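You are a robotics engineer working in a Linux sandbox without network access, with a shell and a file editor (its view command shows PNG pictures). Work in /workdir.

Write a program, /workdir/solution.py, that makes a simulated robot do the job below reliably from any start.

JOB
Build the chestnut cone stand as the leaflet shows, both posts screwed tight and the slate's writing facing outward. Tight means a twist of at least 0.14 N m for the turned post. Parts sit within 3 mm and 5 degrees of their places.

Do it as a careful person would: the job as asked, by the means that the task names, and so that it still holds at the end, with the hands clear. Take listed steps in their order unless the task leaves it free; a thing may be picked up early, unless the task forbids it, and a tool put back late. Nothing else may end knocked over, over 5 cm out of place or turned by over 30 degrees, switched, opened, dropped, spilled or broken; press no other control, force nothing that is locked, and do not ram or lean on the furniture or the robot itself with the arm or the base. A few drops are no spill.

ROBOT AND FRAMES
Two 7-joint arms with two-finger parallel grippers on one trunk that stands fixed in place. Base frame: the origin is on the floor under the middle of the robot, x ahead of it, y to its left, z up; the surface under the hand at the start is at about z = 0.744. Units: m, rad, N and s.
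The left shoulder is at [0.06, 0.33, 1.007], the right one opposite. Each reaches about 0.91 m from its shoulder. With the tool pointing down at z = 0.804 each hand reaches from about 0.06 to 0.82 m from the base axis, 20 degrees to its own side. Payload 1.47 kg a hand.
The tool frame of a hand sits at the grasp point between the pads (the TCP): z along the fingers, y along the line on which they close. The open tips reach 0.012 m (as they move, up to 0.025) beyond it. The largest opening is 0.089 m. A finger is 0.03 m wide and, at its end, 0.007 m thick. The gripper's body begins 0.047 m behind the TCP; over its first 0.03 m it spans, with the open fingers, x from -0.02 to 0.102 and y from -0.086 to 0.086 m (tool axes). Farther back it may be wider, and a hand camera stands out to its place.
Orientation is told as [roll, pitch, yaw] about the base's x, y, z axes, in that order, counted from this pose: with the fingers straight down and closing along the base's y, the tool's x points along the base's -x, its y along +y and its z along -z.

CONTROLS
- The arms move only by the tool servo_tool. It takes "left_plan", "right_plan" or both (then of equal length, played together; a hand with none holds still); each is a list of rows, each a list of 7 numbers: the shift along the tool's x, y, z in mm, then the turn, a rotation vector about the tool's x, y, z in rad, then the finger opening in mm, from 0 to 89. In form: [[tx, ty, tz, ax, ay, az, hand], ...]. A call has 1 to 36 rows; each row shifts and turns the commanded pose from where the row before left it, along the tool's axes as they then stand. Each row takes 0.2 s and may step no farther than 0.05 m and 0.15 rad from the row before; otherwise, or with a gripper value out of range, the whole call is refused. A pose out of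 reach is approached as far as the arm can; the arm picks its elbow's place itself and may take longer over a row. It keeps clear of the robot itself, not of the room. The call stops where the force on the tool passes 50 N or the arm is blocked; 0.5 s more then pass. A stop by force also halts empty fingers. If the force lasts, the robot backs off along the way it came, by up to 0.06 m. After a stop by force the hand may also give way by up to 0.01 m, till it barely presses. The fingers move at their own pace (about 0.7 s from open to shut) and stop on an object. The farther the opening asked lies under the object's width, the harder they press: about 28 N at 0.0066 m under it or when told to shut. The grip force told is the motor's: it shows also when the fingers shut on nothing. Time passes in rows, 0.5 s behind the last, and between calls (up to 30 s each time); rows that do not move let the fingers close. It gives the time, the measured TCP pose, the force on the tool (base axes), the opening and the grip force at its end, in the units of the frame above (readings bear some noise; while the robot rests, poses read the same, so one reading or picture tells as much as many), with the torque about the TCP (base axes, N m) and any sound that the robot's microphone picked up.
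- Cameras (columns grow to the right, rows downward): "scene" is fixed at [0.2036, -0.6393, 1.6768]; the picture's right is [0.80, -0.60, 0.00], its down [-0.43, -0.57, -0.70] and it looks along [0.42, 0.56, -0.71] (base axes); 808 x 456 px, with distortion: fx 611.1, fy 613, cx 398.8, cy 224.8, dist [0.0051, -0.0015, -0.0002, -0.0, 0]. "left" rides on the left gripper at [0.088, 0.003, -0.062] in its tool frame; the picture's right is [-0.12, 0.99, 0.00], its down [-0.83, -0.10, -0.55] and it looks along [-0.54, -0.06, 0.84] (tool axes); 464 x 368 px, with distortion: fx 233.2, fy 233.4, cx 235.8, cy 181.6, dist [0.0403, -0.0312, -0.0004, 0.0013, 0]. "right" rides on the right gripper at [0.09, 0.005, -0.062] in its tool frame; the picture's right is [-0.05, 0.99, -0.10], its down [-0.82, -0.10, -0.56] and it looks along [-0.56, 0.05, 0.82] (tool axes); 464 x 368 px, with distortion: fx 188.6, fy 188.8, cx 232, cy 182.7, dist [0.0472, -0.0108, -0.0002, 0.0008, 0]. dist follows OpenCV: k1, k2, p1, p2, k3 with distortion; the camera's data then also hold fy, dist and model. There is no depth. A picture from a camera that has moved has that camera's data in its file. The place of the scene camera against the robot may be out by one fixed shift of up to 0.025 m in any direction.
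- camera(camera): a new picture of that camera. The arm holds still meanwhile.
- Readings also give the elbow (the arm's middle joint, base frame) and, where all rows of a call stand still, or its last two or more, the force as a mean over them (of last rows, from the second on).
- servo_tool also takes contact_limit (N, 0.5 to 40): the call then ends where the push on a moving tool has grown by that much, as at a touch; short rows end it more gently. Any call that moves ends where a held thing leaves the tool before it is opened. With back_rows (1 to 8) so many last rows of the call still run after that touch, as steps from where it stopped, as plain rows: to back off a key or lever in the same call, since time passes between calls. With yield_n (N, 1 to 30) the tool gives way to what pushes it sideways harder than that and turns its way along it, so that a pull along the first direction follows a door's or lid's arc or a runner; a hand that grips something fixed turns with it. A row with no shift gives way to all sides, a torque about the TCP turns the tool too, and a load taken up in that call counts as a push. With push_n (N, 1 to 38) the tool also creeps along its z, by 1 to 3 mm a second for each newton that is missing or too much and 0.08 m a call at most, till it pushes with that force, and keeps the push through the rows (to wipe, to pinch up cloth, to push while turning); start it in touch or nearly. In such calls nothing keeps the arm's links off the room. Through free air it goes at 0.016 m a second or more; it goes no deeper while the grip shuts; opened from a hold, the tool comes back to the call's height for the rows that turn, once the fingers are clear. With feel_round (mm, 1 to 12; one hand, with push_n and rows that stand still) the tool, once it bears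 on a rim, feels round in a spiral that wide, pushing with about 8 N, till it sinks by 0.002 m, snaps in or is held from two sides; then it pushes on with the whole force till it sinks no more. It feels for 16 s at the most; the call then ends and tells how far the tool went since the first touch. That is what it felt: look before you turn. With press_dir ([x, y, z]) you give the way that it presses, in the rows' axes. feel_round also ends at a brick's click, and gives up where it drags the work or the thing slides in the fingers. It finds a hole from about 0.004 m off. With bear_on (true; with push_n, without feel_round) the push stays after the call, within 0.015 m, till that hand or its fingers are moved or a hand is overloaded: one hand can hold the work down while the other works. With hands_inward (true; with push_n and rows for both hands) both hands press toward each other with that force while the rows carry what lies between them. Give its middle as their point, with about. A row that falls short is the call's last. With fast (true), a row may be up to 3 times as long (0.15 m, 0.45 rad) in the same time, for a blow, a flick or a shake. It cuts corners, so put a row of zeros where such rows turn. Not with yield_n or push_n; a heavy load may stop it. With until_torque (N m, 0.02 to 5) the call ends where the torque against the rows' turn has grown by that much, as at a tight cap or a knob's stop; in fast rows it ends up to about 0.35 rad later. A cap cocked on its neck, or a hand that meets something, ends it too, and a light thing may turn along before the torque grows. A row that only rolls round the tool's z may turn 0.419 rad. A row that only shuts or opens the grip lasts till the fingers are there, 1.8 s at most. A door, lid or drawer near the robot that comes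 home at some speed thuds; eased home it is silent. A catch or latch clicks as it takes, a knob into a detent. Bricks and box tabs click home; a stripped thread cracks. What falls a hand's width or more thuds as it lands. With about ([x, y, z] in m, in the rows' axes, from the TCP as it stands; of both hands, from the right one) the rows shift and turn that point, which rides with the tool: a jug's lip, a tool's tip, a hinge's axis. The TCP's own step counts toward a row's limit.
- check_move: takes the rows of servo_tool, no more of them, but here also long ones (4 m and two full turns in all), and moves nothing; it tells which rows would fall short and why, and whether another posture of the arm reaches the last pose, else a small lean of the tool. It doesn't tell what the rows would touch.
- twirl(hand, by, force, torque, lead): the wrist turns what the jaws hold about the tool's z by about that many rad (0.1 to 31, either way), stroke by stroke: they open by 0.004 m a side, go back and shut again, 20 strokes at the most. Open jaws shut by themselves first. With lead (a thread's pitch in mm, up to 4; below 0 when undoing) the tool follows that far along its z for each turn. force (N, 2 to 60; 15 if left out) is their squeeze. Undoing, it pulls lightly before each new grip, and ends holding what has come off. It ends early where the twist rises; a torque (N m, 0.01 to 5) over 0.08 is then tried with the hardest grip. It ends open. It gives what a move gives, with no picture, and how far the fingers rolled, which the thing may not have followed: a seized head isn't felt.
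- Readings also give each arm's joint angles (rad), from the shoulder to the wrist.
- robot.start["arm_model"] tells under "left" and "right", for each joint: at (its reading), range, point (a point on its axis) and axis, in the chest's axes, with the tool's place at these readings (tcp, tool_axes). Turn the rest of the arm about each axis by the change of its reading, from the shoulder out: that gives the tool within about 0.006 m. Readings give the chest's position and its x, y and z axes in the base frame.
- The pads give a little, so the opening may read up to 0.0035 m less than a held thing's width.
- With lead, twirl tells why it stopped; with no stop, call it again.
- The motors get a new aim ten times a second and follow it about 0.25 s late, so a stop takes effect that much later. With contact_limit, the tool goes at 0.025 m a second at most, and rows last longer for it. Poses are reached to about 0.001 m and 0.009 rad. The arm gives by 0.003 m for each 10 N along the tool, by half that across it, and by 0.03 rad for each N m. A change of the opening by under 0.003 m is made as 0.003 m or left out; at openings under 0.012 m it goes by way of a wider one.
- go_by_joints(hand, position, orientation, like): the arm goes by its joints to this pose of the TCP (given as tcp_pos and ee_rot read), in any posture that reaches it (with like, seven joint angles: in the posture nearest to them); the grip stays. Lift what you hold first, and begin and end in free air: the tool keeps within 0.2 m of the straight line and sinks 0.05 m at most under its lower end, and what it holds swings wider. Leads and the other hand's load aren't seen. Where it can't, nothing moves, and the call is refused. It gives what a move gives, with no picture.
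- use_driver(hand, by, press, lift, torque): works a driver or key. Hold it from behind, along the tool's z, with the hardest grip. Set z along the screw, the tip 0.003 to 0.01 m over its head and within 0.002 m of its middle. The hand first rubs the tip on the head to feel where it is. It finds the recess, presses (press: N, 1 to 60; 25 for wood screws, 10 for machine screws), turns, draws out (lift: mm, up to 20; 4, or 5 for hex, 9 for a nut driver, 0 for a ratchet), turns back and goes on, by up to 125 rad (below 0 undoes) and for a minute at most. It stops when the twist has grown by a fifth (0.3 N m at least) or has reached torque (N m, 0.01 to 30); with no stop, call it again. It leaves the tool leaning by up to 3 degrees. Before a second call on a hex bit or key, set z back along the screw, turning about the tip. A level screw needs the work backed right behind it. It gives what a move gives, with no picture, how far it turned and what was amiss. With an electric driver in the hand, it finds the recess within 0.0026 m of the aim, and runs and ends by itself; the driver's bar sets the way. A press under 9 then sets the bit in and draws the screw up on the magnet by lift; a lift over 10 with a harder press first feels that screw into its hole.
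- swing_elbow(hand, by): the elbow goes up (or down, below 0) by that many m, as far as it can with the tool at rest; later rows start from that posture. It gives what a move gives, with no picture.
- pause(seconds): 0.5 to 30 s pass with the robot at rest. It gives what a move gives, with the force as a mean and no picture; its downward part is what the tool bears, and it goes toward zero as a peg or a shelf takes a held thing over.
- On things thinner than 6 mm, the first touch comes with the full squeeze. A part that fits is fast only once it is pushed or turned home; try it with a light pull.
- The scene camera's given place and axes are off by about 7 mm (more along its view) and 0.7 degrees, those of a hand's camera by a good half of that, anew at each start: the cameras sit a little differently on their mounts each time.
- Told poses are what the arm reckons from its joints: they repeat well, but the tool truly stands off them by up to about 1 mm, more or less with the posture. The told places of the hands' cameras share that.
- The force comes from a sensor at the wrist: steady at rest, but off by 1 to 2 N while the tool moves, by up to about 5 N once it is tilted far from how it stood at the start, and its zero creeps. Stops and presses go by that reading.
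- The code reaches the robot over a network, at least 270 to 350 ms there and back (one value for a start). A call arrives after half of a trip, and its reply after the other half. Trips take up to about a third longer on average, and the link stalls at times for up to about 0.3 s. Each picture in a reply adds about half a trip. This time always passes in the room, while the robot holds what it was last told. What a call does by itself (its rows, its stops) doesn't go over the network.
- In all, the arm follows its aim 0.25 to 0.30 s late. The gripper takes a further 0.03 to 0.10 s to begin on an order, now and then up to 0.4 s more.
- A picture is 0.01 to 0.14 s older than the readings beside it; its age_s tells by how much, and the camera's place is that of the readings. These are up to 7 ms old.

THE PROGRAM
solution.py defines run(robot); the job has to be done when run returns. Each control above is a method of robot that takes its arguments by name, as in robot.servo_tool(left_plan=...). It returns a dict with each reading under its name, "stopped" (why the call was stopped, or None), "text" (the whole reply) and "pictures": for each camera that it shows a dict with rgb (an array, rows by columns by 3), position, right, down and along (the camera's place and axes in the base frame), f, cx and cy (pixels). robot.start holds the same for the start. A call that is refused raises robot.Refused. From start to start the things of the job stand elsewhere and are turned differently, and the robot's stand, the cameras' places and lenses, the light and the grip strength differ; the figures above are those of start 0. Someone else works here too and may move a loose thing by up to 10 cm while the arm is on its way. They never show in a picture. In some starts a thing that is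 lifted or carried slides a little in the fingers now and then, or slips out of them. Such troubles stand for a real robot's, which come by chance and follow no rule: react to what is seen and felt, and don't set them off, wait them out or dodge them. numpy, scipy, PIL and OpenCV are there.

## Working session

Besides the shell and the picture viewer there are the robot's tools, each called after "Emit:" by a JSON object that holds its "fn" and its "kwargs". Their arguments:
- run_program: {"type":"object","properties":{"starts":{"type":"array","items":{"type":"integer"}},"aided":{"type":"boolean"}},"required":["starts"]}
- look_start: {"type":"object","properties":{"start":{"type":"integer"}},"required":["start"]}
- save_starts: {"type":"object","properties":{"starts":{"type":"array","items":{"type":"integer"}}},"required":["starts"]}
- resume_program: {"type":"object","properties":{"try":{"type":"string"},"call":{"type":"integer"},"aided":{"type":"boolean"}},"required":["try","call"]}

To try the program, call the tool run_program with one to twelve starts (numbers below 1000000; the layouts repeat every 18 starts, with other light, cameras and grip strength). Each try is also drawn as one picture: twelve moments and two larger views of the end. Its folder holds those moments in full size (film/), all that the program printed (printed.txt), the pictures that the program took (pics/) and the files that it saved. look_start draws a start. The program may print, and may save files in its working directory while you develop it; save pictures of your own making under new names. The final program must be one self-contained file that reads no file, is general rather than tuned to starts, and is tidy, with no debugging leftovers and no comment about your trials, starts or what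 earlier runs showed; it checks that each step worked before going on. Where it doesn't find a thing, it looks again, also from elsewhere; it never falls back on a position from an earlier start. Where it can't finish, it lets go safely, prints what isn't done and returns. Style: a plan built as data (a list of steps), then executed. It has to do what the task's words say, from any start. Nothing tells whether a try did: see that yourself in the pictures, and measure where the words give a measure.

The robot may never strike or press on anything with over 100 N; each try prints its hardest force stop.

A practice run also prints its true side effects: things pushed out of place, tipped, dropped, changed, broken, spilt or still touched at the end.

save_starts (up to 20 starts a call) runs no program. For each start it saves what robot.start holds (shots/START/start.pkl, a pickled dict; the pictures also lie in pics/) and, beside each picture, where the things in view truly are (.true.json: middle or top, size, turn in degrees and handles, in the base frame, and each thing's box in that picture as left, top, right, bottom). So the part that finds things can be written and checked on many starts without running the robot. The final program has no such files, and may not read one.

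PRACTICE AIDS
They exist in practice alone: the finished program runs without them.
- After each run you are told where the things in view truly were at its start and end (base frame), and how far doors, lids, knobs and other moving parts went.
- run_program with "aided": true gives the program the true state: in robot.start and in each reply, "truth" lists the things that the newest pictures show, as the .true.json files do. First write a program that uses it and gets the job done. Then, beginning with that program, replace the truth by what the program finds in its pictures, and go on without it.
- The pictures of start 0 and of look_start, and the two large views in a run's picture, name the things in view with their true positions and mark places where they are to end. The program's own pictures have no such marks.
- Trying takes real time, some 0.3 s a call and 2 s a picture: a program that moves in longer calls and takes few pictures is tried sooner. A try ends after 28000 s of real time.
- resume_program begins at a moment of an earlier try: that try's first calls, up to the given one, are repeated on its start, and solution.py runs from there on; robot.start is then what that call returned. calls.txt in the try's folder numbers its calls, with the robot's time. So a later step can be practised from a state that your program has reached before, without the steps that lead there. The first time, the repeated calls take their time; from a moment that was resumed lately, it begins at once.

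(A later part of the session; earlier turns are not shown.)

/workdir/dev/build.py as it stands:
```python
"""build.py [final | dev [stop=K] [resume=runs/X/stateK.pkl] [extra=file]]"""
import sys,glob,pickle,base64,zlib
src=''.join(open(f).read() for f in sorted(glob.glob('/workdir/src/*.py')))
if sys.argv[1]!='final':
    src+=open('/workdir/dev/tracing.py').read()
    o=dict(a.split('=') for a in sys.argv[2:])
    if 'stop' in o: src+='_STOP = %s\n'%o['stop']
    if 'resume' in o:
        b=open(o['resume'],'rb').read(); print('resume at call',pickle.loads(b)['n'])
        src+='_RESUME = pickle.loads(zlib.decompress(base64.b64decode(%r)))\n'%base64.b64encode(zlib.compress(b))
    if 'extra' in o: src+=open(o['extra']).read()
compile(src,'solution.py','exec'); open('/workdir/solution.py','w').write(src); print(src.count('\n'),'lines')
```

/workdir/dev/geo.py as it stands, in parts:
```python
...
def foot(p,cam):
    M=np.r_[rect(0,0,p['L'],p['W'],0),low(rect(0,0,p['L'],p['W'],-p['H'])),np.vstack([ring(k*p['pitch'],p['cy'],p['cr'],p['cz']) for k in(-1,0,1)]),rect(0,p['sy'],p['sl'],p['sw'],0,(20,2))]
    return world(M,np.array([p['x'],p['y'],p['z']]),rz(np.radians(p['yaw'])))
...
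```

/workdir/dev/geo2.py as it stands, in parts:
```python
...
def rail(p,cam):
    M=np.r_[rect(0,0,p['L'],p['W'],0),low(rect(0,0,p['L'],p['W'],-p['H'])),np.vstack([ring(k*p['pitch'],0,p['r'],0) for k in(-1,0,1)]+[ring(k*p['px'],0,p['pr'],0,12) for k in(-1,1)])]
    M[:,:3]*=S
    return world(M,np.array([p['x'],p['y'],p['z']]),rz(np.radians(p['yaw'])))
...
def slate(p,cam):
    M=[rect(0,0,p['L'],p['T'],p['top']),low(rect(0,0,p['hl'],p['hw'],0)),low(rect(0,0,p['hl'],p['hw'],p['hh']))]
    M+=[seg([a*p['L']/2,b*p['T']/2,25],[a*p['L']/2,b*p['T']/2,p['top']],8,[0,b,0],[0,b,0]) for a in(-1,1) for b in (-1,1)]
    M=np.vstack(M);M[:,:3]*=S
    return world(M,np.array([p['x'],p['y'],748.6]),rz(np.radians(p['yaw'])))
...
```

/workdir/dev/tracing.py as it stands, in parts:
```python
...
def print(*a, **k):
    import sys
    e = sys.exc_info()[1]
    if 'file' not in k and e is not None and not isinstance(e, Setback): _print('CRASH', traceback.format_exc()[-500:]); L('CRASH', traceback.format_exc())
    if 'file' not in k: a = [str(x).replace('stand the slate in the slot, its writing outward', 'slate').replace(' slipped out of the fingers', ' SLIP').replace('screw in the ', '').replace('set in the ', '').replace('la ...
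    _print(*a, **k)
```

Emit:
{"fn": "run_program", "kwargs": {"starts": [98,99,100,101,102,103,104,105,106,107,108,109]}}

```text
start 98: the program ran to its end; ended at 859 s after 296 calls; force stops 0; side effects: none; picture: runs/050_start98/film.png
truly, at the start (base frame, m): marble foot middle [0.496, -0.111, 0.755], turned -170.0 degrees; holed rail middle [0.731, -0.021, 0.745], turned 90.0 degrees; paper cone middle [0.708, 0.38, 0.754], turned -87.0 degrees; paper cone middle [0.688, 0.302, 0.754], turned 72.0 degrees; paper cone middle [0.654, -0.32, 0.754], turned 5.0 degrees; price slate middle [0.712, 0.223, 0.775], turned -25.0 degrees; turned post middle [0.483, -0.441, 0.751], turned 82.0 degrees; turned post middle [0.484, -0.316, 0.751], turned -179.0 degrees
truly, at the end (base frame, m): marble foot middle [0.496, -0.112, 0.755], turned -171.0 degrees; holed rail middle [0.499, -0.127, 0.855], turned -171.0 degrees; paper cone middle [0.499, -0.126, 0.835], turned 9.0 degrees; paper cone middle [0.42, -0.14, 0.835], turned 24.0 degrees; paper cone middle [0.578, -0.113, 0.835], turned 24.0 degrees; price slate middle [0.489, -0.073, 0.784], turned -171.0 degrees; turned post middle [0.356, -0.15, 0.815], turned 148.0 degrees; turned post middle [0.641, -0.103, 0.815], turned -63.0 degrees
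The stand is built.

start 99: the program ran to its end; ended at 919 s after 318 calls; force stops 0; side effects: none; picture: runs/050_start99/film.png
truly, at the start (base frame, m): marble foot middle [0.534, -0.006, 0.763], turned 168.0 degrees; holed rail middle [0.834, -0.059, 0.752], turned -73.0 degrees; paper cone middle [0.663, 0.242, 0.762], turned 81.0 degrees; paper cone middle [0.81, -0.351, 0.762], turned 155.0 degrees; paper cone middle [0.682, 0.402, 0.762], turned 99.0 degrees; price slate middle [0.688, 0.328, 0.783], turned -7.0 degrees; turned post middle [0.691, -0.392, 0.759], turned -166.0 degrees; turned post middle [0.657, -0.259, 0.759], turned -73.0 degrees
truly, at the end (base frame, m): marble foot middle [0.533, -0.005, 0.763], turned 168.0 degrees; holed rail middle [0.531, -0.02, 0.865], turned -12.0 degrees; paper cone middle [0.61, -0.036, 0.845], turned -27.0 degrees; paper cone middle [0.45, -0.003, 0.845], turned -177.0 degrees; paper cone middle [0.532, -0.02, 0.845], turned -12.0 degrees; price slate middle [0.542, 0.035, 0.792], turned 168.0 degrees; turned post middle [0.675, -0.05, 0.824], turned 15.0 degrees; turned post middle [0.386, 0.01, 0.824], turned -108.0 degrees
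The stand is built.

start 100: the program ran to its end; ended at 1038 s after 361 calls; force stops 0; side effects: none; picture: runs/050_start100/film.png
truly, at the start (base frame, m): marble foot middle [0.573, -0.018, 0.754], turned -10.0 degrees; holed rail middle [0.865, -0.074, 0.743], turned -92.0 degrees; paper cone middle [0.725, 0.17, 0.753], turned 87.0 degrees; paper cone middle [0.715, 0.264, 0.753], turned 89.0 degrees; paper cone middle [0.717, 0.337, 0.753], turned 110.0 degrees; price slate middle [0.83, -0.44, 0.775], turned 101.0 degrees; turned post middle [0.555, -0.26, 0.75], turned -41.0 degrees; turned post middle [0.673, -0.251, 0.75], turned -179.0 degrees
truly, at the end (base frame, m): marble foot middle [0.525, -0.01, 0.754], turned -11.0 degrees; holed rail middle [0.528, 0.006, 0.862], turned -11.0 degrees; paper cone middle [0.445, 0.022, 0.841], turned -11.0 degrees; paper cone middle [0.529, 0.006, 0.841], turned -11.0 degrees; paper cone middle [0.613, -0.01, 0.841], turned -27.0 degrees; price slate middle [0.517, -0.052, 0.785], turned -11.0 degrees; turned post middle [0.374, 0.036, 0.819], turned 133.0 degrees; turned post middle [0.681, -0.024, 0.819], turned -42.0 degrees
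screw in the first post: the fingers did not close on the post
The stand is built.

start 101: the program ran to its end; ended at 1988 s after 811 calls; force stops 0; side effects: none; picture: runs/050_start101/film.png
truly, at the start (base frame, m): marble foot middle [0.704, -0.045, 0.75], turned -93.0 degrees; holed rail middle [0.818, -0.08, 0.74], turned -95.0 degrees; paper cone middle [0.705, 0.219, 0.75], turned 78.0 degrees; paper cone middle [0.711, 0.307, 0.75], turned 87.0 degrees; paper cone middle [0.713, -0.395, 0.75], turned -172.0 degrees; price slate middle [0.734, 0.379, 0.771], turned 3.0 degrees; turned post middle [0.523, -0.128, 0.747], turned 133.0 degrees; turned post middle [0.608, 0.046, 0.747], turned 79.0 degrees
truly, at the end (base frame, m): marble foot middle [0.703, -0.017, 0.75], turned -94.0 degrees; holed rail middle [0.719, -0.018, 0.855], turned -94.0 degrees; paper cone middle [0.714, -0.102, 0.835], turned 146.0 degrees; paper cone middle [0.724, 0.067, 0.835], turned -137.0 degrees; paper cone middle [0.72, -0.018, 0.835], turned 76.0 degrees; price slate middle [0.661, -0.013, 0.781], turned -94.0 degrees; turned post middle [0.708, -0.168, 0.814], turned -81.0 degrees; turned post middle [0.728, 0.133, 0.814], turned -169.0 degrees
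lay the rail on the posts: the rail did not come into reach
set in the second cone: the cone slipped out of the fingers
look the stand over: the cone does not sit in its place
look the stand over: the cone does not sit in its place
set in the third cone: the cone is not seen where the fingers should hold it
set in the third cone: the cone does not sit in its place
look the stand over: the cone does not sit in its place
set in the third cone: the cone is not seen where the fingers should hold it
The stand is built.

start 102: the program ran to its end; ended at 932 s after 331 calls; force stops 0; side effects: none; picture: runs/050_start102/film.png
truly, at the start (base frame, m): marble foot middle [0.566, -0.109, 0.758], turned 149.0 degrees; holed rail middle [0.819, -0.147, 0.747], turned 84.0 degrees; paper cone middle [0.669, 0.082, 0.757], turned 90.0 degrees; paper cone middle [0.69, 0.198, 0.757], turned 101.0 degrees; paper cone middle [0.691, 0.288, 0.757], turned 105.0 degrees; price slate middle [0.698, -0.511, 0.779], turned 104.0 degrees; turned post middle [0.584, -0.389, 0.754], turned -4.0 degrees; turned post middle [0.464, -0.521, 0.754], turned 28.0 degrees
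truly, at the end (base frame, m): marble foot middle [0.567, -0.109, 0.758], turned 149.0 degrees; holed rail middle [0.559, -0.123, 0.863], turned 149.0 degrees; paper cone middle [0.487, -0.08, 0.843], turned -30.0 degrees; paper cone middle [0.559, -0.124, 0.843], turned -30.0 degrees; paper cone middle [0.63, -0.165, 0.843], turned -15.0 degrees; price slate middle [0.588, -0.073, 0.788], turned 149.0 degrees; turned post middle [0.69, -0.2, 0.822], turned -85.0 degrees; turned post middle [0.427, -0.045, 0.822], turned -26.0 degrees
The stand is built.

start 103: the program ran to its end; ended at 1062 s after 367 calls; force stops 0; side effects: none; picture: runs/050_start103/film.png
truly, at the start (base frame, m): marble foot middle [0.643, 0.058, 0.759], turned 37.0 degrees; holed rail middle [0.847, 0.164, 0.75], turned 91.0 degrees; paper cone middle [0.702, 0.271, 0.758], turned 103.0 degrees; paper cone middle [0.697, 0.35, 0.758], turned 96.0 degrees; paper cone middle [0.687, 0.445, 0.758], turned 102.0 degrees; price slate middle [0.831, -0.299, 0.778], turned 101.0 degrees; turned post middle [0.653, -0.228, 0.756], turned -162.0 degrees; turned post middle [0.759, -0.306, 0.756], turned 91.0 degrees
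truly, at the end (base frame, m): marble foot middle [0.631, 0.072, 0.759], turned 37.0 degrees; holed rail middle [0.623, 0.083, 0.852], turned 37.0 degrees; paper cone middle [0.622, 0.084, 0.835], turned 82.0 degrees; paper cone middle [0.562, 0.039, 0.835], turned 97.0 degrees; paper cone middle [0.683, 0.127, 0.835], turned -8.0 degrees; price slate middle [0.654, 0.042, 0.786], turned 37.0 degrees; turned post middle [0.515, 0.002, 0.816], turned -55.0 degrees; turned post middle [0.731, 0.165, 0.816], turned 4.0 degrees
screw in the first post: the post slipped out of the fingers
The stand is built.

start 104: the program ran to its end; ended at 971 s after 342 calls; force stops 0; side effects: none; picture: runs/050_start104/film.png
truly, at the start (base frame, m): marble foot middle [0.585, -0.015, 0.758], turned -20.0 degrees; holed rail middle [0.864, -0.049, 0.748], turned -93.0 degrees; paper cone middle [0.67, 0.229, 0.757], turned 89.0 degrees; paper cone middle [0.657, 0.321, 0.757], turned 84.0 degrees; paper cone middle [0.636, 0.43, 0.757], turned 110.0 degrees; price slate middle [0.772, -0.327, 0.78], turned 97.0 degrees; turned post middle [0.659, -0.278, 0.755], turned 107.0 degrees; turned post middle [0.521, -0.319, 0.755], turned 66.0 degrees
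truly, at the end (base frame, m): marble foot middle [0.537, 0.0, 0.758], turned -20.0 degrees; holed rail middle [0.543, 0.014, 0.865], turned -20.0 degrees; paper cone middle [0.464, 0.046, 0.844], turned -20.0 degrees; paper cone middle [0.622, -0.015, 0.844], turned -20.0 degrees; paper cone middle [0.543, 0.014, 0.844], turned -20.0 degrees; price slate middle [0.523, -0.039, 0.789], turned -20.0 degrees; turned post middle [0.687, -0.038, 0.823], turned -112.0 degrees; turned post middle [0.398, 0.068, 0.823], turned -51.0 degrees
The stand is built.

start 105: the program ran to its end; ended at 935 s after 323 calls; force stops 0; side effects: none; picture: runs/050_start105/film.png
truly, at the start (base frame, m): marble foot middle [0.613, -0.022, 0.755], turned -39.0 degrees; holed rail middle [0.833, -0.051, 0.745], turned 98.0 degrees; paper cone middle [0.695, 0.202, 0.754], turned 90.0 degrees; paper cone middle [0.717, 0.272, 0.754], turned 103.0 degrees; paper cone middle [0.707, 0.385, 0.754], turned 79.0 degrees; price slate middle [0.848, -0.361, 0.774], turned 93.0 degrees; turned post middle [0.656, -0.287, 0.751], turned 165.0 degrees; turned post middle [0.475, -0.296, 0.751], turned 51.0 degrees
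truly, at the end (base frame, m): marble foot middle [0.601, -0.036, 0.755], turned -39.0 degrees; holed rail middle [0.611, -0.025, 0.852], turned 141.0 degrees; paper cone middle [0.671, -0.073, 0.834], turned -8.0 degrees; paper cone middle [0.55, 0.023, 0.834], turned -38.0 degrees; paper cone middle [0.611, -0.025, 0.834], turned -24.0 degrees; price slate middle [0.578, -0.067, 0.783], turned -39.0 degrees; turned post middle [0.721, -0.113, 0.814], turned 109.0 degrees; turned post middle [0.5, 0.063, 0.814], turned -102.0 degrees
The stand is built.

start 106: the program ran to its end; ended at 972 s after 337 calls; force stops 0; side effects: none; picture: runs/050_start106/film.png
truly, at the start (base frame, m): marble foot middle [0.561, -0.006, 0.764], turned 153.0 degrees; holed rail middle [0.867, -0.076, 0.754], turned -103.0 degrees; paper cone middle [0.712, 0.183, 0.764], turned 107.0 degrees; paper cone middle [0.9, -0.354, 0.764], turned 180.0 degrees; paper cone middle [0.674, 0.4, 0.764], turned 112.0 degrees; price slate middle [0.691, 0.29, 0.785], turned 7.0 degrees; turned post middle [0.682, -0.26, 0.761], turned 90.0 degrees; turned post middle [0.594, -0.266, 0.761], turned -160.0 degrees; slate holder middle [0.691, 0.29, 0.756], turned -173.0 degrees
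truly, at the end (base frame, m): marble foot middle [0.562, -0.005, 0.764], turned 153.0 degrees; holed rail middle [0.555, -0.019, 0.868], turned -27.0 degrees; paper cone middle [0.554, -0.018, 0.848], turned -28.0 degrees; paper cone middle [0.483, 0.019, 0.848], turned 137.0 degrees; paper cone middle [0.63, -0.058, 0.848], turned -12.0 degrees; price slate middle [0.58, 0.031, 0.794], turned 153.0 degrees; turned post middle [0.688, -0.088, 0.827], turned 142.0 degrees; turned post middle [0.422, 0.05, 0.827], turned -43.0 degrees
screw in the second post: the post is not where it was
The stand is built.

start 107: the program ran to its end; ended at 953 s after 339 calls; force stops 0; side effects: none; picture: runs/050_start107/film.png
truly, at the start (base frame, m): marble foot middle [0.582, -0.099, 0.761], turned -128.0 degrees; holed rail middle [0.847, -0.148, 0.751], turned -110.0 degrees; paper cone middle [0.707, 0.152, 0.76], turned 99.0 degrees; paper cone middle [0.706, 0.223, 0.76], turned 102.0 degrees; paper cone middle [0.725, 0.337, 0.76], turned 89.0 degrees; price slate middle [0.865, -0.399, 0.78], turned 64.0 degrees; turned post middle [0.715, -0.384, 0.757], turned 100.0 degrees; turned post middle [0.489, -0.353, 0.757], turned 132.0 degrees
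truly, at the end (base frame, m): marble foot middle [0.569, -0.091, 0.761], turned -128.0 degrees; holed rail middle [0.581, -0.099, 0.858], turned 52.0 degrees; paper cone middle [0.58, -0.098, 0.839], turned 96.0 degrees; paper cone middle [0.532, -0.159, 0.839], turned 82.0 degrees; paper cone middle [0.63, -0.039, 0.839], turned 6.0 degrees; price slate middle [0.539, -0.066, 0.789], turned -128.0 degrees; turned post middle [0.493, -0.21, 0.82], turned 170.0 degrees; turned post middle [0.668, 0.011, 0.82], turned -7.0 degrees
The stand is built.

start 108: the program ran to its end; ended at 976 s after 341 calls; force stops 0; side effects: none; picture: runs/050_start108/film.png
truly, at the start (base frame, m): marble foot middle [0.563, -0.015, 0.761], turned -133.0 degrees; holed rail middle [0.832, -0.015, 0.751], turned 95.0 degrees; paper cone middle [0.73, 0.222, 0.76], turned 78.0 degrees; paper cone middle [0.736, 0.307, 0.76], turned 88.0 degrees; paper cone middle [0.712, 0.391, 0.76], turned 106.0 degrees; price slate middle [0.829, -0.302, 0.782], turned 88.0 degrees; turned post middle [0.677, -0.335, 0.757], turned 129.0 degrees; turned post middle [0.555, -0.313, 0.757], turned 163.0 degrees
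truly, at the end (base frame, m): marble foot middle [0.562, -0.016, 0.761], turned -133.0 degrees; holed rail middle [0.574, -0.026, 0.866], turned -133.0 degrees; paper cone middle [0.516, -0.088, 0.846], turned 92.0 degrees; paper cone middle [0.575, -0.026, 0.846], turned 92.0 degrees; paper cone middle [0.631, 0.035, 0.846], turned 2.0 degrees; price slate middle [0.532, 0.013, 0.792], turned -133.0 degrees; turned post middle [0.47, -0.138, 0.825], turned 130.0 degrees; turned post middle [0.678, 0.085, 0.825], turned 47.0 degrees
The stand is built.

start 109: the program ran to its end; ended at 889 s after 297 calls; force stops 0; side effects: none; picture: runs/050_start109/film.png
truly, at the start (base frame, m): marble foot middle [0.476, 0.117, 0.746], turned -27.0 degrees; holed rail middle [0.748, 0.066, 0.737], turned -80.0 degrees; paper cone middle [0.641, 0.295, 0.745], turned 114.0 degrees; paper cone middle [0.635, 0.388, 0.745], turned 100.0 degrees; paper cone middle [0.74, -0.289, 0.745], turned -165.0 degrees; price slate middle [0.619, 0.492, 0.764], turned 2.0 degrees; turned post middle [0.54, -0.067, 0.743], turned 53.0 degrees; turned post middle [0.484, -0.177, 0.743], turned -137.0 degrees; slate holder middle [0.619, 0.492, 0.739], turned -178.0 degrees
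truly, at the end (base frame, m): marble foot middle [0.476, 0.116, 0.746], turned -27.0 degrees; holed rail middle [0.483, 0.128, 0.838], turned 153.0 degrees; paper cone middle [0.549, 0.096, 0.821], turned -12.0 degrees; paper cone middle [0.417, 0.164, 0.821], turned -12.0 degrees; paper cone middle [0.481, 0.129, 0.821], turned 108.0 degrees; price slate middle [0.459, 0.083, 0.773], turned -27.0 degrees; turned post middle [0.363, 0.19, 0.802], turned -178.0 degrees; turned post middle [0.602, 0.067, 0.802], turned -175.0 degrees
The stand is built.
```

```bash
cd /workdir && cat > dev/check050.py <<'EOF'
import numpy as np
# foot(x,y,z,yaw) rail(x,y,z,yaw) cones slate(x,y,z,yaw) posts
D={98:[(496,-112,755,-171),(499,-127,855,-171),[(499,-126,835),(420,-140,835),(578,-113,835)],(489,-73,784,-171),[(356,-150,815),(641,-103,815)]],
99:[(533,-5,763,168),(531,-20,865,-12),[(610,-36,845),(450,-3,845),(532,-20,845)],(542,35,792,168),[(675,-50,824),(386,10,824)]],
100:[(525,-10,754,-11),(528,6,862,-11),[(445,22,841),(529,6,841),(613,-10,841)],(517,-52,785,-11),[(374,36,819),(681,-24,819)]],
101:[(703,-17,750,-94),(719,-18,855,-94),[(714,-102,835),(724,67,835),(720,-18,835)],(661,-13,781,-94),[(708,-168,814),(728,133,814)]],
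102:[(567,-109,758,149),(559,-123,863,149),[(487,-80,843),(559,-124,843),(630,-165,843)],(588,-73,788,149),[(690,-200,822),(427,-45,822)]],
103:[(631,72,759,37),(623,83,852,37),[(622,84,835),(562,39,835),(683,127,835)],(654,42,786,37),[(515,2,816),(731,165,816)]],
104:[(537,0,758,-20),(543,14,865,-20),[(464,46,844),(622,-15,844),(543,14,844)],(523,-39,789,-20),[(687,-38,823),(398,68,823)]],
105:[(601,-36,755,-39),(611,-25,852,141),[(671,-73,834),(550,23,834),(611,-25,834)],(578,-67,783,-39),[(721,-113,814),(500,63,814)]],
106:[(562,-5,764,153),(555,-19,868,-27),[(554,-18,848),(483,19,848),(630,-58,848)],(580,31,794,153),[(688,-88,827),(422,50,827)]],
107:[(569,-91,761,-128),(581,-99,858,52),[(580,-98,839),(532,-159,839),(630,-39,839)],(539,-66,789,-128),[(493,-210,820),(668,11,820)]],
108:[(562,-16,761,-133),(574,-26,866,-133),[(516,-88,846),(575,-26,846),(631,35,846)],(532,13,792,-133),[(470,-138,825),(678,85,825)]],
109:[(476,116,746,-27),(483,128,838,153),[(549,96,821),(417,164,821),(481,129,821)],(459,83,773,-27),[(363,190,802),(602,67,802)]]}
for k,(f,r,cs,sl,ps) in D.items():
    ps=np.array(ps,float); d=ps[1]-ps[0]; s=np.linalg.norm(d)/290
    a=np.arctan2(d[1],d[0]); a+=np.pi*(np.cos(a-np.radians(f[3]))<0)
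    R=np.array([[np.cos(a),-np.sin(a),0],[np.sin(a),np.cos(a),0],[0,0,1]]); P=lambda *p:np.array(f[:3])+s*R@p
    e=lambda q,ts:min(np.linalg.norm(np.array(q[:3])-P(*t)) for t in ts)
    print(k,'s %.3f'%s,'posts %.1f'%max(e(p,[(145,15,60),(-145,15,60)]) for p in ps),'rail %.1f'%e(r,[(0,15,99)]),'cones %.1f'%max(e(c,[(x,15,80) for x in(-80,0,80)]) for c in cs),'slate %.1f'%e(sl,[(0,-40,29)]),'slate yaw',sl[3]-f[3],'rail yaw',(r[3]-f[3])%180)
EOF
python3 dev/check050.py
```

```text
98 s 0.996 posts 0.3 rail 1.5 cones 1.3 slate 0.6 slate yaw 0 rail yaw 0
99 s 1.018 posts 0.6 rail 1.7 cones 2.2 slate 0.9 slate yaw 0 rail yaw 0
100 s 1.079 posts 0.7 rail 1.2 cones 1.8 slate 0.5 slate yaw 0 rail yaw 0
101 s 1.040 posts 1.8 rail 2.1 cones 2.7 slate 1.6 slate yaw 0 rail yaw 0
102 s 1.053 posts 1.0 rail 0.9 cones 1.8 slate 0.7 slate yaw 0 rail yaw 0
103 s 0.933 posts 1.1 rail 0.8 cones 2.0 slate 0.6 slate yaw 0 rail yaw 0
104 s 1.061 posts 1.3 rail 2.2 cones 2.4 slate 1.1 slate yaw 0 rail yaw 0
105 s 0.974 posts 0.8 rail 1.1 cones 1.7 slate 1.4 slate yaw 0 rail yaw 0
106 s 1.033 posts 1.0 rail 1.7 cones 2.5 slate 1.2 slate yaw 0 rail yaw 0
107 s 0.972 posts 0.9 rail 1.4 cones 2.1 slate 1.0 slate yaw 0 rail yaw 0
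108 s 1.052 posts 1.1 rail 1.3 cones 1.9 slate 1.0 slate yaw 0 rail yaw 0
109 s 0.927 posts 0.4 rail 0.8 cones 2.0 slate 0.1 slate yaw 0 rail yaw 0
```

View /workdir/runs/050_start101/film.png

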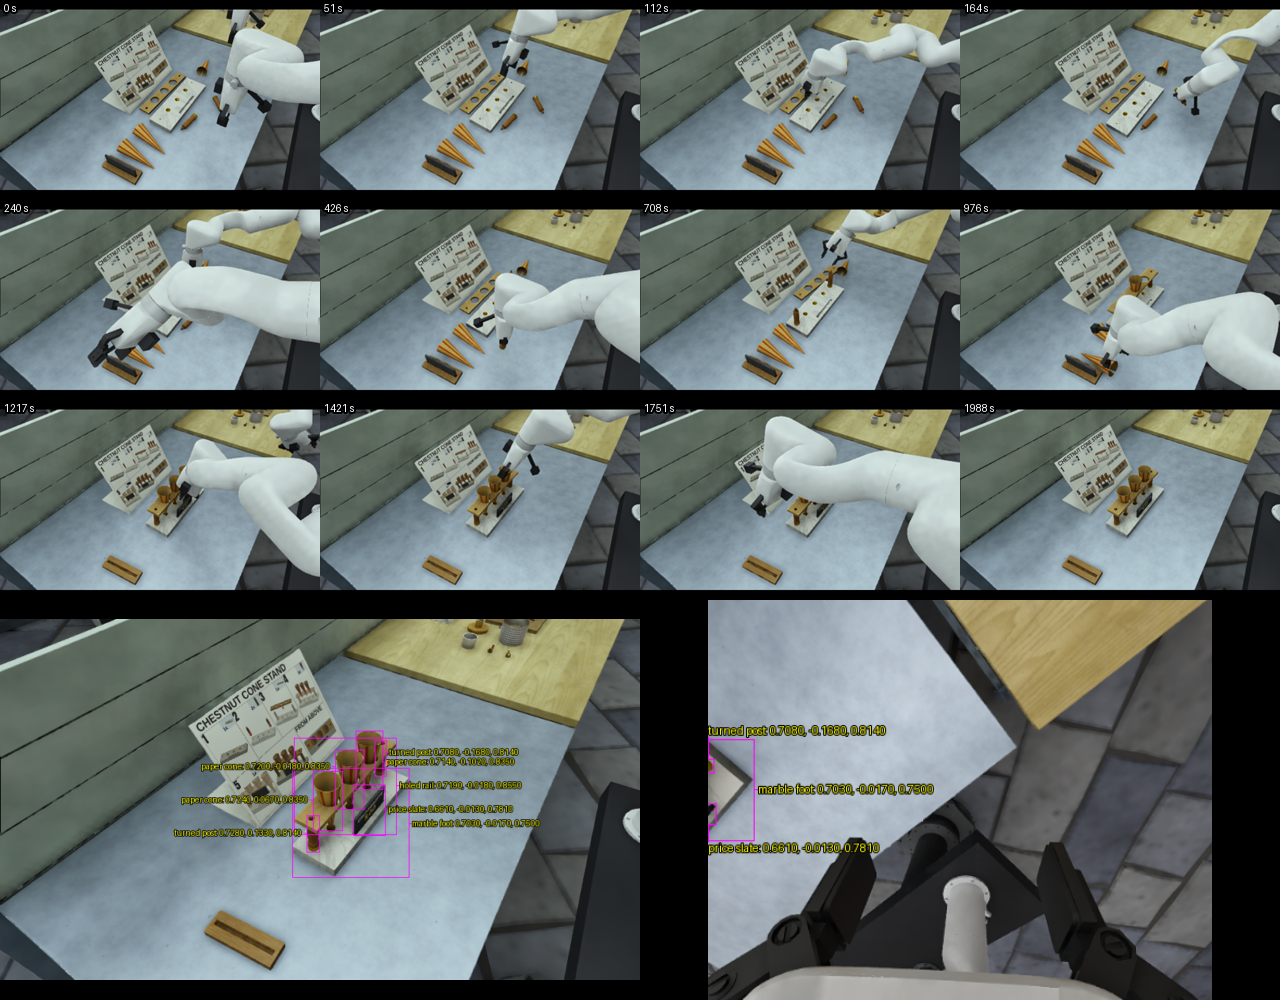

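```bash
cd /workdir && python3 dev/build.py dev && cat runs/043_start88/printed.txt && ls runs/050_start101/pics | grep png | awk -F_ '$1>430' | tr '\n' ' '; cat src/c_vision.py | sed -n 1,215p
```

```text
2462 lines
set in the second cone: the cone is not where it was
set in the second cone: the cone is not seen where the fingers should hold it
set in the second cone: there is no way to bring the cone to its place
The stand is built.
434_left.png 435_right.png 442_left.png 443_right.png 453_left.png 457_left.png 469_left.png 470_right.png 489_left.png 493_left.png 495_left.png 500_right.png 502_right.png 507_right.png 509_right.png 514_left.png 517_left.png 520_right.png 523_right.png 527_right.png 529_right.png 532_right.png 542_right.png 543_left.png 549_right.png 550_left.png 559_right.png 561_right.png 566_right.png 568_right.png 572_left.png 575_left.png 578_right.png 581_right.png 585_right.png 587_right.png 593_right.png 603_right.png 604_left.png 610_right.png 611_left.png 624_left.png 627_left.png 631_right.png 634_right.png 638_right.png 640_right.png 646_right.png 656_right.png 657_left.png 664_right.png 665_left.png 675_right.png 677_right.png 681_left.png 684_left.png 687_right.png 690_right.png 694_right.png 696_right.png 701_right.png 712_right.png 713_left.png 719_right.png 720_left.png 730_right.png 732_right.png 737_right.png 739_right.png 744_right.png 746_right.png 750_left.png 754_left.png 757_right.png 760_right.png 764_right.png 766_right.png 771_right.png 781_right.png 782_left.png 788_right.png 789_left.png 802_left.png 805_left.png 809_right.png 812_right.png 816_right.png 818_right.png 823_right.png 833_right.png 834_left.png 841_right.png 842_left.png 852_right.png 854_right.png 859_right.png 861_right.png 866_right.png 868_right.png 

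# ---------------------------------------------------------------- seeing

def camera_pose(picture):
    axes = Rotation.from_matrix(np.c_[picture['right'], picture['down'], picture['along']]).as_matrix()
    return frame(axes, 1000 * np.array(picture['position']))


def sample(image, pixels):
    """Reads an image at an array of (column, row) places."""
    shape = pixels.shape[:-1] + image.shape[2:]
    if not pixels.size:
        return np.zeros(shape, np.float32)
    return cv2.remap(image, np.float32(pixels).reshape(len(pixels), -1, 2), None, cv2.INTER_LINEAR).reshape(shape)


class Camera:
    """A hand camera: how it sits on the tool, how that is to be corrected, and the table's colour in it."""

    def __init__(self, picture, tool):
        self.gaze = inv(tool) @ camera_pose(picture) @ turn(X, radians(13))  # the middle of the part without fingers
        self.correction = np.eye(4)
        self.tint = None


class View:
    """One picture as maps of the tones, with the arms' balls as a screen in front of it."""

    def __init__(self, picture, camera, centres, radii):
        self.camera, self.told = camera, camera_pose(picture)
        self.focal, self.axis = np.array([picture['f'], picture['fy']]), np.array([picture['cx'], picture['cy']])
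        self.distortion = picture['dist']
        rgb = cv2.GaussianBlur(np.float32(picture['rgb']), (0, 0), 0.6) + 0.1
        if camera.tint is None:
            camera.tint = np.median((rgb / rgb.mean(2, keepdims=True))[40:230, 80:-80], (0, 1))
        self.rgb = rgb / camera.tint
        red, green, blue = cv2.split(self.rgb)
        self.warmth = (red - blue) / (red + blue + 15)
        self.light = self.rgb.max(2) / np.percentile(self.rgb, 60).astype(np.float32)
        warm = np.clip((self.warmth - 0.09) / 0.12, 0, 1)
        self.tones = np.dstack([warm, np.clip((0.8 - self.light) / 0.2, 0, 1) * (1 - warm),
                                np.clip((self.warmth - 0.015) / 0.03, 0, 1) * (1 - warm),
                                np.clip((green - blue) / np.maximum(red - blue, 1) - 0.3, 0, 1) * warm])
        self.warm_or_black = np.maximum(warm, np.clip((0.4 - self.light) / 0.25, 0, 1))
        self.near_warm = cv2.dilate(warm, np.ones((7, 7)))
        self.screen = np.zeros(warm.shape, np.float32)
        self.screen[4:-4, 4:-4] = 1e4
        pixels, depth = self.project(centres)
        stretch = norm(centres - self.eye, axis=1) / np.maximum(depth, 1)
        for i in np.argsort(-depth):
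            if depth[i] > radii[i] + 10 and stretch[i] < 2:
                size, (u, v) = 2 * self.focal[0] * (radii[i] + 2) / depth[i] + 5, pixels[i] - self.axis
                shape = (pixels[i].tolist(), (size * stretch[i], size), np.degrees(np.arctan2(v, u)))
                cv2.ellipse(self.screen, shape, float(depth[i] - radii[i]), -1)

    @property
    def eye(self):
        return (self.told @ self.camera.correction)[:3, 3]

    def project(self, points):
        """Pixels and depths of points."""
        pose = self.told @ self.camera.correction
        local = (points - pose[:3, 3]) @ pose[:3, :3]
        flat = local[..., :2] / np.maximum(local[..., 2:], 1)
        k1, k2, p1, p2, _ = self.distortion
        square = np.minimum((flat ** 2).sum(-1, keepdims=True), 2.5)
        gain = 1 + k1 * square + k2 * square ** 2 + 2 * np.clip(flat, -2, 2) @ [[p2], [p1]]
        return (flat * gain + square * [p2, p1]) * self.focal + self.axis, local[..., Z]

    def shows(self, points):
        """Which points lie in the picture and are not behind an arm."""
        pixels, depth = self.project(points)
        return (depth > 30) & (depth < sample(self.screen, np.round(pixels)))

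    def zoom(self, thing):
        """Pixels to the mm at a thing's distance."""
        return self.focal[0] / max(norm(thing.centre - self.eye), 100)

    def outline(self, thing):
        rows = thing.outline(place(inv(thing.pose), [self.eye])[0] / thing.scale)
        return rows[rows[:, 10] > 0]

    def pixels(self, thing, points):
        return self.project(place(thing.pose, np.asarray(points) * thing.scale))[0]

    def crossings(self, thing, rows):
        """The pixels of outline rows, and the directions in the picture that lead out of the thing there."""
        pixels = self.pixels(thing, rows[:, :3])
        along, out = (self.pixels(thing, rows[:, :3] + 0.1 * way) - pixels for way in (rows[:, 3:6], rows[:, 6:9]))
        across = unit(along) @ [[0, 1], [-1, 0]]
        return pixels, across * np.sign((across * out).sum(1, keepdims=True))

    def match(self, thing, others, reach):
        """Looks across the thing's outline, so many pixels each way, for the edges that belong to it."""
        rows = self.outline(thing)
        points = place(thing.pose, rows[:, :3] * thing.scale)
        keep = self.shows(points)
        if keep.any():
            others = [other for other in others if other is not thing and other.distance(thing.centre) < 260]
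            sight = unit(self.eye - points)
            keep &= ~meets(others, points, sight)
            keep &= ~meets([other for other in others if other.tone == thing.tone], points, -sight)
        if not keep.any():
            return None
        rows, tone = rows[keep], rows[keep, 9].astype(int)
        pixels, across = self.crossings(thing, rows)
        steps = np.arange(-reach - 2, reach + 2.1, 0.5)
        strength = self.edge_strength(pixels[:, None] + across[:, None] * steps[:, None], tone)
        offset, peak = nearest_peak(strength, steps[2:-2], reach)
        return Match(rows[:, :3], tone, pixels + across * offset[:, None], across, offset, peak > 0.3)

    def edge_strength(self, lines, tone):
        """Along lines that lead out of a thing: how much each place looks like the end of its tone."""
        def fall(values):
            return cv2.GaussianBlur(values[:, :-4] - values[:, 4:], (5, 1), 0.8)
        tones, light = sample(self.tones, lines), sample(self.light, lines)
        stone = np.hypot(4 * fall(np.log(light + 0.05)), 20 * fall(np.minimum(sample(self.warmth, lines), 0.08)))
        dark = -3 * fall(light) * (tones[:, :-4, DARK] > 0.2)
        shaded = fall(sample(self.warm_or_black, lines)) * sample(self.near_warm, lines)[:, :-4]  # an underside of wood
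        return np.choose(tone[:, None], [np.maximum(fall(tones[..., WARM]), shaded), dark, stone])


Match = namedtuple('Match', 'points tone pixels across offset found')


def nearest_peak(strength, steps, reach):
    """For each row, the place and height of a strong peak near the middle."""
    rows = np.arange(len(strength))
    at = (strength * np.exp(-0.5 * (steps / reach) ** 2)).argmax(1)
    for _ in range(3):
        at = np.clip(at, 1, len(steps) - 2)
        before, peak, after = around = strength[rows, at + np.array([[-1], [0], [1]])]
        fine = steps[at] + 0.25 * np.clip((after - before) / np.maximum(2 * peak - before - after, 1e-6), -1, 1)
        at += around.argmax(0) - 1
    return fine, peak


def meets(things, points, directions):
    """Which rays run into one of the things within a hand's length."""
    length, hit = np.full(len(points), 1.0), np.zeros(len(points), bool)
    for _ in range(12 if things else 0):
        free = np.min([thing.distance(points + length[:, None] * directions) for thing in things], 0)
        hit |= free < 0.5 + 0.01 * length
        length = np.minimum(length + np.maximum(free, 4), 170)
    return hit


def adjust(update, spread, things, views, others, reaches, slack=1.0):
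    """Finds the numbers with which update() lays the things' outlines on the edges in the views.

    More numbers take up how far blur lets each tone swell and, as slack allows, how far each view is off.
    """
    def misfit(values):
        update(values[:count] * spread)
        swell, errors = 0.2 * values[count:count + 3], dict(zip(views, values[count + 3:].reshape(-1, 3)))
        misses = [np.zeros(0)]
        for view, thing, m in matches:
            error = slack * errors[view] * np.hypot([0.3, 0.3, 0.2], view.zoom(thing) * np.array([0.6, 0.6, 0.3]))
            miss = ((view.pixels(thing, m.points) + error[:2] - m.pixels) * m.across).sum(1) + swell[m.tone] + error[2]
            misses.append(miss[m.found] / max(slack * view.zoom(thing), 1))
        return np.concatenate(misses)
    count = len(spread)
    numbers = np.zeros(count + 3 + 3 * len(views))
    identity = np.eye(len(numbers))
    for reach in reaches:
        matches = [(view, thing, match) for view, thing in product(views, things)
                   if (match := view.match(thing, others, reach))]
        miss, step = misfit(numbers), 0 * numbers
        slopes = np.array([misfit(numbers + 1e-3 * row) - miss for row in identity]) * 1e3
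        for _ in range(5):
            weighted = slopes / (0.25 + ((miss + step @ slopes) / reach) ** 2) / (1 + slack)
            step = -np.linalg.solve(weighted @ slopes.T + identity, weighted @ miss + numbers)
        numbers = numbers + step
        update(numbers[:count] * spread)


def fit(thing, views, others, spread=(8, 8, 0, 0, 0, 0.1), pivot=None, reaches=(9, 6, 3, 2, 1.5)):
    """Moves a thing onto its outline; spread tells how free it is to shift along and turn about the pivot's axes."""
    pivot, free = shift(*thing.centre) if pivot is None else pivot, np.flatnonzero(spread)
    start = inv(pivot) @ thing.pose

    def update(numbers):
        thing.pose = pivot @ nudge(numbers @ np.eye(6)[free]) @ start
    riders = [other for other in others if other.base is thing and isinstance(thing, Holder)]
    before = agreement(thing, views, others)[0]
    for schedule in (reaches, reaches[-2:]):  # a wide search may be led astray by other edges
        update(np.zeros(len(free)))
        adjust(update, np.array(spread)[free], [thing] + riders, views, others, schedule)
        share, count = agreement(thing, views, others)
        if share > before - 0.05:
            break
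    return share, count


def agreement(thing, views, others, within=1.6):
    """The share of the thing's outline that is found where it should be, and how many points were looked at."""
    hits = count = 0
    for view in views:
        limit = within * max(0.7 * view.zoom(thing), 1)
        if match := view.match(thing, others, limit + 1):
            hits, count = hits + (match.found & (abs(match.offset) < limit)).sum(), count + len(match.found)
    return hits / (count + 2), count


def support(thing, poses, views):
    """For each of many poses near the thing's own, how many points of its outline would lie on edges."""
    total = 0
    for view in views:
        rows = view.outline(thing)
        across = view.crossings(thing, rows)[1] * max(1.5 * view.zoom(thing), 2)
        points = place(poses, rows[:, :3] * thing.scale)
        pixels = view.project(points)[0]
        inside, outside = (sample(view.tones, pixels + side * across)[..., thing.tone] for side in (-1, 1))
        total = total + np.where(view.shows(points), inside - 0.7 * outside, 0.5).sum(1)
```

Emit:
{"fn": "run_program", "kwargs": {"starts": [101,88]}}

```text
start 101: the program ran to its end; ended at 1706 s after 689 calls; force stops 0; side effects: none; picture: runs/051_start101/film.png
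truly, at the start (base frame, m): marble foot middle [0.704, -0.045, 0.75], turned -93.0 degrees; holed rail middle [0.818, -0.08, 0.74], turned -95.0 degrees; paper cone middle [0.705, 0.219, 0.75], turned 78.0 degrees; paper cone middle [0.711, 0.307, 0.75], turned 87.0 degrees; paper cone middle [0.713, -0.395, 0.75], turned -172.0 degrees; price slate middle [0.734, 0.379, 0.771], turned 3.0 degrees; turned post middle [0.523, -0.128, 0.747], turned 133.0 degrees; turned post middle [0.608, 0.046, 0.747], turned 79.0 degrees
truly, at the end (base frame, m): marble foot middle [0.703, -0.016, 0.75], turned -94.0 degrees; holed rail middle [0.719, -0.018, 0.855], turned -94.0 degrees; paper cone middle [0.713, -0.101, 0.835], turned 146.0 degrees; paper cone middle [0.725, 0.067, 0.835], turned -8.0 degrees; paper cone middle [0.72, -0.018, 0.835], turned 68.0 degrees; price slate middle [0.662, -0.012, 0.781], turned -94.0 degrees; turned post middle [0.708, -0.168, 0.814], turned -114.0 degrees; turned post middle [0.73, 0.134, 0.814], turned 27.0 degrees
first post: the post is not where it was
second post: the post SLIP
second post: the post SLIP
first cone: the right hand did not get through: stopped in row 10 (right hand): the held thing left the tool; the commanded pose is now the measured one
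look the stand over: the cone does not sit in its place
third cone: the cone is not seen where the fingers should hold it
look the stand over: the cone does not sit in its place
The stand is built.

start 88: the program ran to its end; ended at 980 s after 333 calls; force stops 0; side effects: none; picture: runs/051_start88/film.png
truly, at the start (base frame, m): marble foot middle [0.561, -0.006, 0.764], turned 153.0 degrees; holed rail middle [0.867, -0.076, 0.754], turned -103.0 degrees; paper cone middle [0.712, 0.183, 0.764], turned 107.0 degrees; paper cone middle [0.9, -0.354, 0.764], turned 180.0 degrees; paper cone middle [0.674, 0.4, 0.764], turned 112.0 degrees; price slate middle [0.691, 0.29, 0.785], turned 7.0 degrees; turned post middle [0.682, -0.26, 0.761], turned 90.0 degrees; turned post middle [0.594, -0.266, 0.761], turned -160.0 degrees; slate holder middle [0.691, 0.29, 0.756], turned -173.0 degrees
truly, at the end (base frame, m): marble foot middle [0.562, -0.005, 0.764], turned 153.0 degrees; holed rail middle [0.555, -0.018, 0.868], turned -27.0 degrees; paper cone middle [0.554, -0.02, 0.848], turned -28.0 degrees; paper cone middle [0.48, 0.02, 0.848], turned 136.0 degrees; paper cone middle [0.627, -0.055, 0.848], turned -12.0 degrees; price slate middle [0.581, 0.031, 0.794], turned 153.0 degrees; turned post middle [0.688, -0.087, 0.827], turned 12.0 degrees; turned post middle [0.422, 0.049, 0.827], turned -81.0 degrees
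The stand is built.
```

```bash
cd /workdir && L=runs/051_start101/log.txt; grep "STEP\|SETBACK" $L | cut -c1-120; n=$(grep "STEP 9" $L | head -1 | awk '{print $1}'); awk -v n=$n '$1>=n' $L | grep "fit cone\|SEATED\|STEP\|check_hold " | cut -c1-150 | head -70; sed -n '/^class Cone/,/^class Slate/p' src/b_things.py
```

```text
   0    0.0 STEP 0 find the parts
  41   86.9 STEP 1 bring the foot into reach
  54  126.1 STEP 1 bring the foot into reach
  65  152.8 STEP 2 screw in the first post
  99  233.2 STEP 2 screw in the first post
 149  425.1 STEP 3 screw in the second post
 162  454.2  ! SETBACK in bring the post slipped out of the fingers
 162  454.2  ! SETBACK in put_down the post slipped out of the fingers
 162  454.2 STEP 3 screw in the second post
 186  504.3  ! SETBACK in bring the post slipped out of the fingers
 186  504.3  ! SETBACK in put_down the post slipped out of the fingers
 186  504.3 STEP 3 screw in the second post
 239  704.4 STEP 4 lay the rail on the posts
 280  792.3 STEP 5 set in the first cone
 297  834.5  ! SETBACK in bring the right hand did not get through: stopped in row 10 (right hand): the held thing left 
 297  834.5 STEP 5 set in the first cone
 358  972.6 STEP 6 set in the second cone
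 389 1055.0 STEP 7 set in the third cone
 427 1166.6 STEP 8 stand the slate in the slot, its writing outward
 481 1282.5 STEP 9 look the stand over
 502 1329.5  ! SETBACK in check_seated the cone does not sit in its place
 502 1329.5 STEP 7 set in the third cone
 521 1364.8  ! SETBACK in check_seated the cone does not sit in its place
 537 1396.2 STEP 7 set in the third cone
 572 1471.2  ! SETBACK in check_seated the cone does not sit in its place
 596 1519.6 STEP 9 look the stand over
 623 1573.8  ! SETBACK in check_seated the cone does not sit in its place
 623 1573.8 STEP 7 set in the third cone
 643 1607.5  ! SETBACK in check_seated the cone does not sit in its place
 669 1660.2 STEP 9 look the stand over
 687 1700.2 STEP 10 take the hands clear
 481 1282.5 STEP 9 look the stand over
 495 1314.8   fit cone@[712.3 -98.1 856.8] rpy[ -0.3  -1.4 -94.5] [493, 495] share 0.53/70 moved [ 1.6  1.4 -0. ] 1.5° 
 495 1314.8  SEATED cone True 
 502 1329.5   fit cone@[716.8 -18.4 856.9] rpy[ -0.2   0.3 -94.5] [500, 502] share 0.42/81 moved [ 0.1 -1.4  0.1] 0.3° 
 502 1329.5  SEATED cone False 
 502 1329.5 STEP 7 set in the third cone
 521 1364.8   fit cone@[716.9 -18.3 856.9] rpy[ -0.3   0.3 -94.5] [519, 521] share 0.43/81 moved [ 0.1 -1.4  0.1] 0.4° 
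 521 1364.8  SEATED cone False 
 526 1375.2   fit cone@[715.4 -16.3 856.9] rpy[ -0.3   0.3 -94.5] [526] share 0.46/37 moved [-1.5  2.   0. ] 0.0° 
 537 1396.2   fit cone@[ 717.9  -16.4 1000.5] rpy[  0.2   0.1 -94.7] [536, 537] share 0.34/51 moved [ 1.7  0.6 -8.3] 0.5° 
 537 1396.2   fit cone@[ 681.1  -17.  1000.7] rpy[-32.4  -3.  -93.9] [536, 537] share 0.41/49 moved [0.  0.4 1.6] 1.1° 
 537 1396.2   fit cone@[718.5 -16.6 999.9] rpy[  3.8   0.3 -94.7] [536, 537] share 0.43/59 moved [ 8.3  0.4 -8.5] 6.8° 
 537 1396.2   fit cone@[ 673.7  -17.4 1025.9] rpy[-80.1  -5.5 -90.2] [536, 537] share 0.38/40 moved [ 2.2  0.  -1.3] 2.4° 
 537 1396.2   fit cone@[ 743.9  -16.5 1036.3] rpy[ 77.5   5.  -90.5] [536, 537] share 0.02/40 moved [-0. -0.  0.] 0.0° 
 537 1396.2  < check_hold cpu 1.1 hold [133.87   0.    29.46   1.41  -1.29  -1.18] 
 537 1396.2 STEP 7 set in the third cone
 544 1411.3   fit cone@[718.7 -18.9 998. ] rpy[ -0.1   0.5 -94.7] [543, 544] share 0.29/53 moved [ 1.7  0.5 -8. ] 0.4° 
 544 1411.3   fit cone@[ 687.7  -19.8 1010.4] rpy[-32.5  -2.7 -93.8] [543, 544] share 0.31/53 moved [ 0.8 -0.  -1.6] 0.8° 
 544 1411.3   fit cone@[719.1 -19.  996. ] rpy[  3.    0.6 -94.7] [543, 544] share 0.39/57 moved [ 8.1  0.5 -9.6] 7.4° 
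 544 1411.3   fit cone@[ 664.2  -20.1 1024.1] rpy[-79.8  -5.1 -90.3] [543, 544] share 0.41/30 moved [-4.2 -0.1 -0.4] 1.9° 
 544 1411.3   fit cone@[ 745.4  -19.2 1032. ] rpy[ 77.8   5.5 -90.5] [543, 544] share 0.00/44 moved [ 0.5 -0.  -1.4] 0.5° 
 544 1411.3  < check_hold cpu 1.0 hold [133.87   0.    29.46   1.41  -1.29  -1.18] 
 572 1471.2   fit cone@[716.4 -17.7 857. ] rpy[  0.2   0.2 -94.5] [570, 572] share 0.38/84 moved [-0.6 -0.9  0.2] 0.2° 
 572 1471.2  SEATED cone False 
 577 1481.0   fit cone@[713.8 -15.6 857. ] rpy[  0.2   0.2 -94.5] [577] share 0.82/43 moved [-2.6  2.1  0. ] 0.0° 
 588 1501.2   fit cone@[721.4 -17.7 997. ] rpy[ -0.2  -0.3 -94.5] [587, 588] share 0.77/55 moved [ 0.5  0.1 -1. ] 0.1° 
 588 1501.2  < check_hold cpu 0.3 hold [126.76   0.01  56.5    1.47  -1.46  -1.03] 
 596 1519.6   fit cone@[720.9 -14.9 856.8] rpy[  0.4  -0.6 -92.7] [595, 596] share 0.61/59 moved [-1.6  0.6 -0.1] 0.7° 
 596 1519.6  SEATED cone True 
 596 1519.6 STEP 9 look the stand over
 615 1557.6  SEATED rail True 
 623 1573.8   fit cone@[725.9  63.3 856.9] rpy[  0.2   1.7 -94.3] [620, 623] share 0.43/90 moved [ 0.7 -1.9  0.1] 1.7° 
 623 1573.8  SEATED cone False 
 623 1573.8 STEP 7 set in the third cone
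 643 1607.5   fit cone@[726.   63.4 857. ] rpy[  0.    1.5 -94.3] [640, 643] share 0.43/91 moved [ 0.8 -1.9  0.2] 1.5° 
 643 1607.5  SEATED cone False 
 648 1617.0   fit cone@[725.2  65.  857. ] rpy[  0.    1.5 -94.3] [648] share 0.72/23 moved [-0.8  1.5  0. ] 0.0° 
 661 1643.2   fit cone@[ 725.2   63.9 1000.6] rpy[ -0.2   1.3 -94.2] [660, 661] share 0.67/67 moved [ 0.2 -1.1 -0.8] 1.2° 
 661 1643.2  < check_hold cpu 0.2 hold [-134.69   -0.06   53.03    2.39    0.36    1.72] 
 669 1660.2   fit cone@[725.5  68.2 856.7] rpy[ -0.2  -0.9 -94.4] [668, 669] share 0.73/64 moved [ 0.9  1.9 -0.1] 0.9° 
 669 1660.2  SEATED cone True 
 669 1660.2 STEP 9 look the stand over
 687 1700.2   fit cone@[719.3 -17.4 856.8] rpy[ -1.2  -0.3 -94.5] [685, 687] share 0.51/65 moved [ 2.4 -0.4 -0. ] 1.3° 
 687 1700.2  SEATED cone True 
 687 1700.2 STEP 10 take the hands clear
class Cone(Thing):
    """Its origin is at the tip, and z leads to the mouth."""
    name = 'cone'
    soft = True
    middle = np.array([0, 0, 100.0])
    seats = [shift(x, 15, 17) for x in (-80, 0, 80)]
    rests = [shift(-100, 0, 1.5) @ turn(Y, radians(80.2))]
    balls = np.array([[0, 0, z, 3 + 0.18 * z] for z in (2, 12, 25, 42, 62, 85, 112, 140, 150)])

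    @staticmethod
    def radius(height):
        return np.interp(height, [0, 160], [2, 30])

    def solid(self, p):
        return round_distance(p, 0, 160, 2, 30)

    def outline(self, eye):
        return round_outline(eye, 0, 160, 2.4, 29.7, 24, [1])


class Slate(Thing):
```

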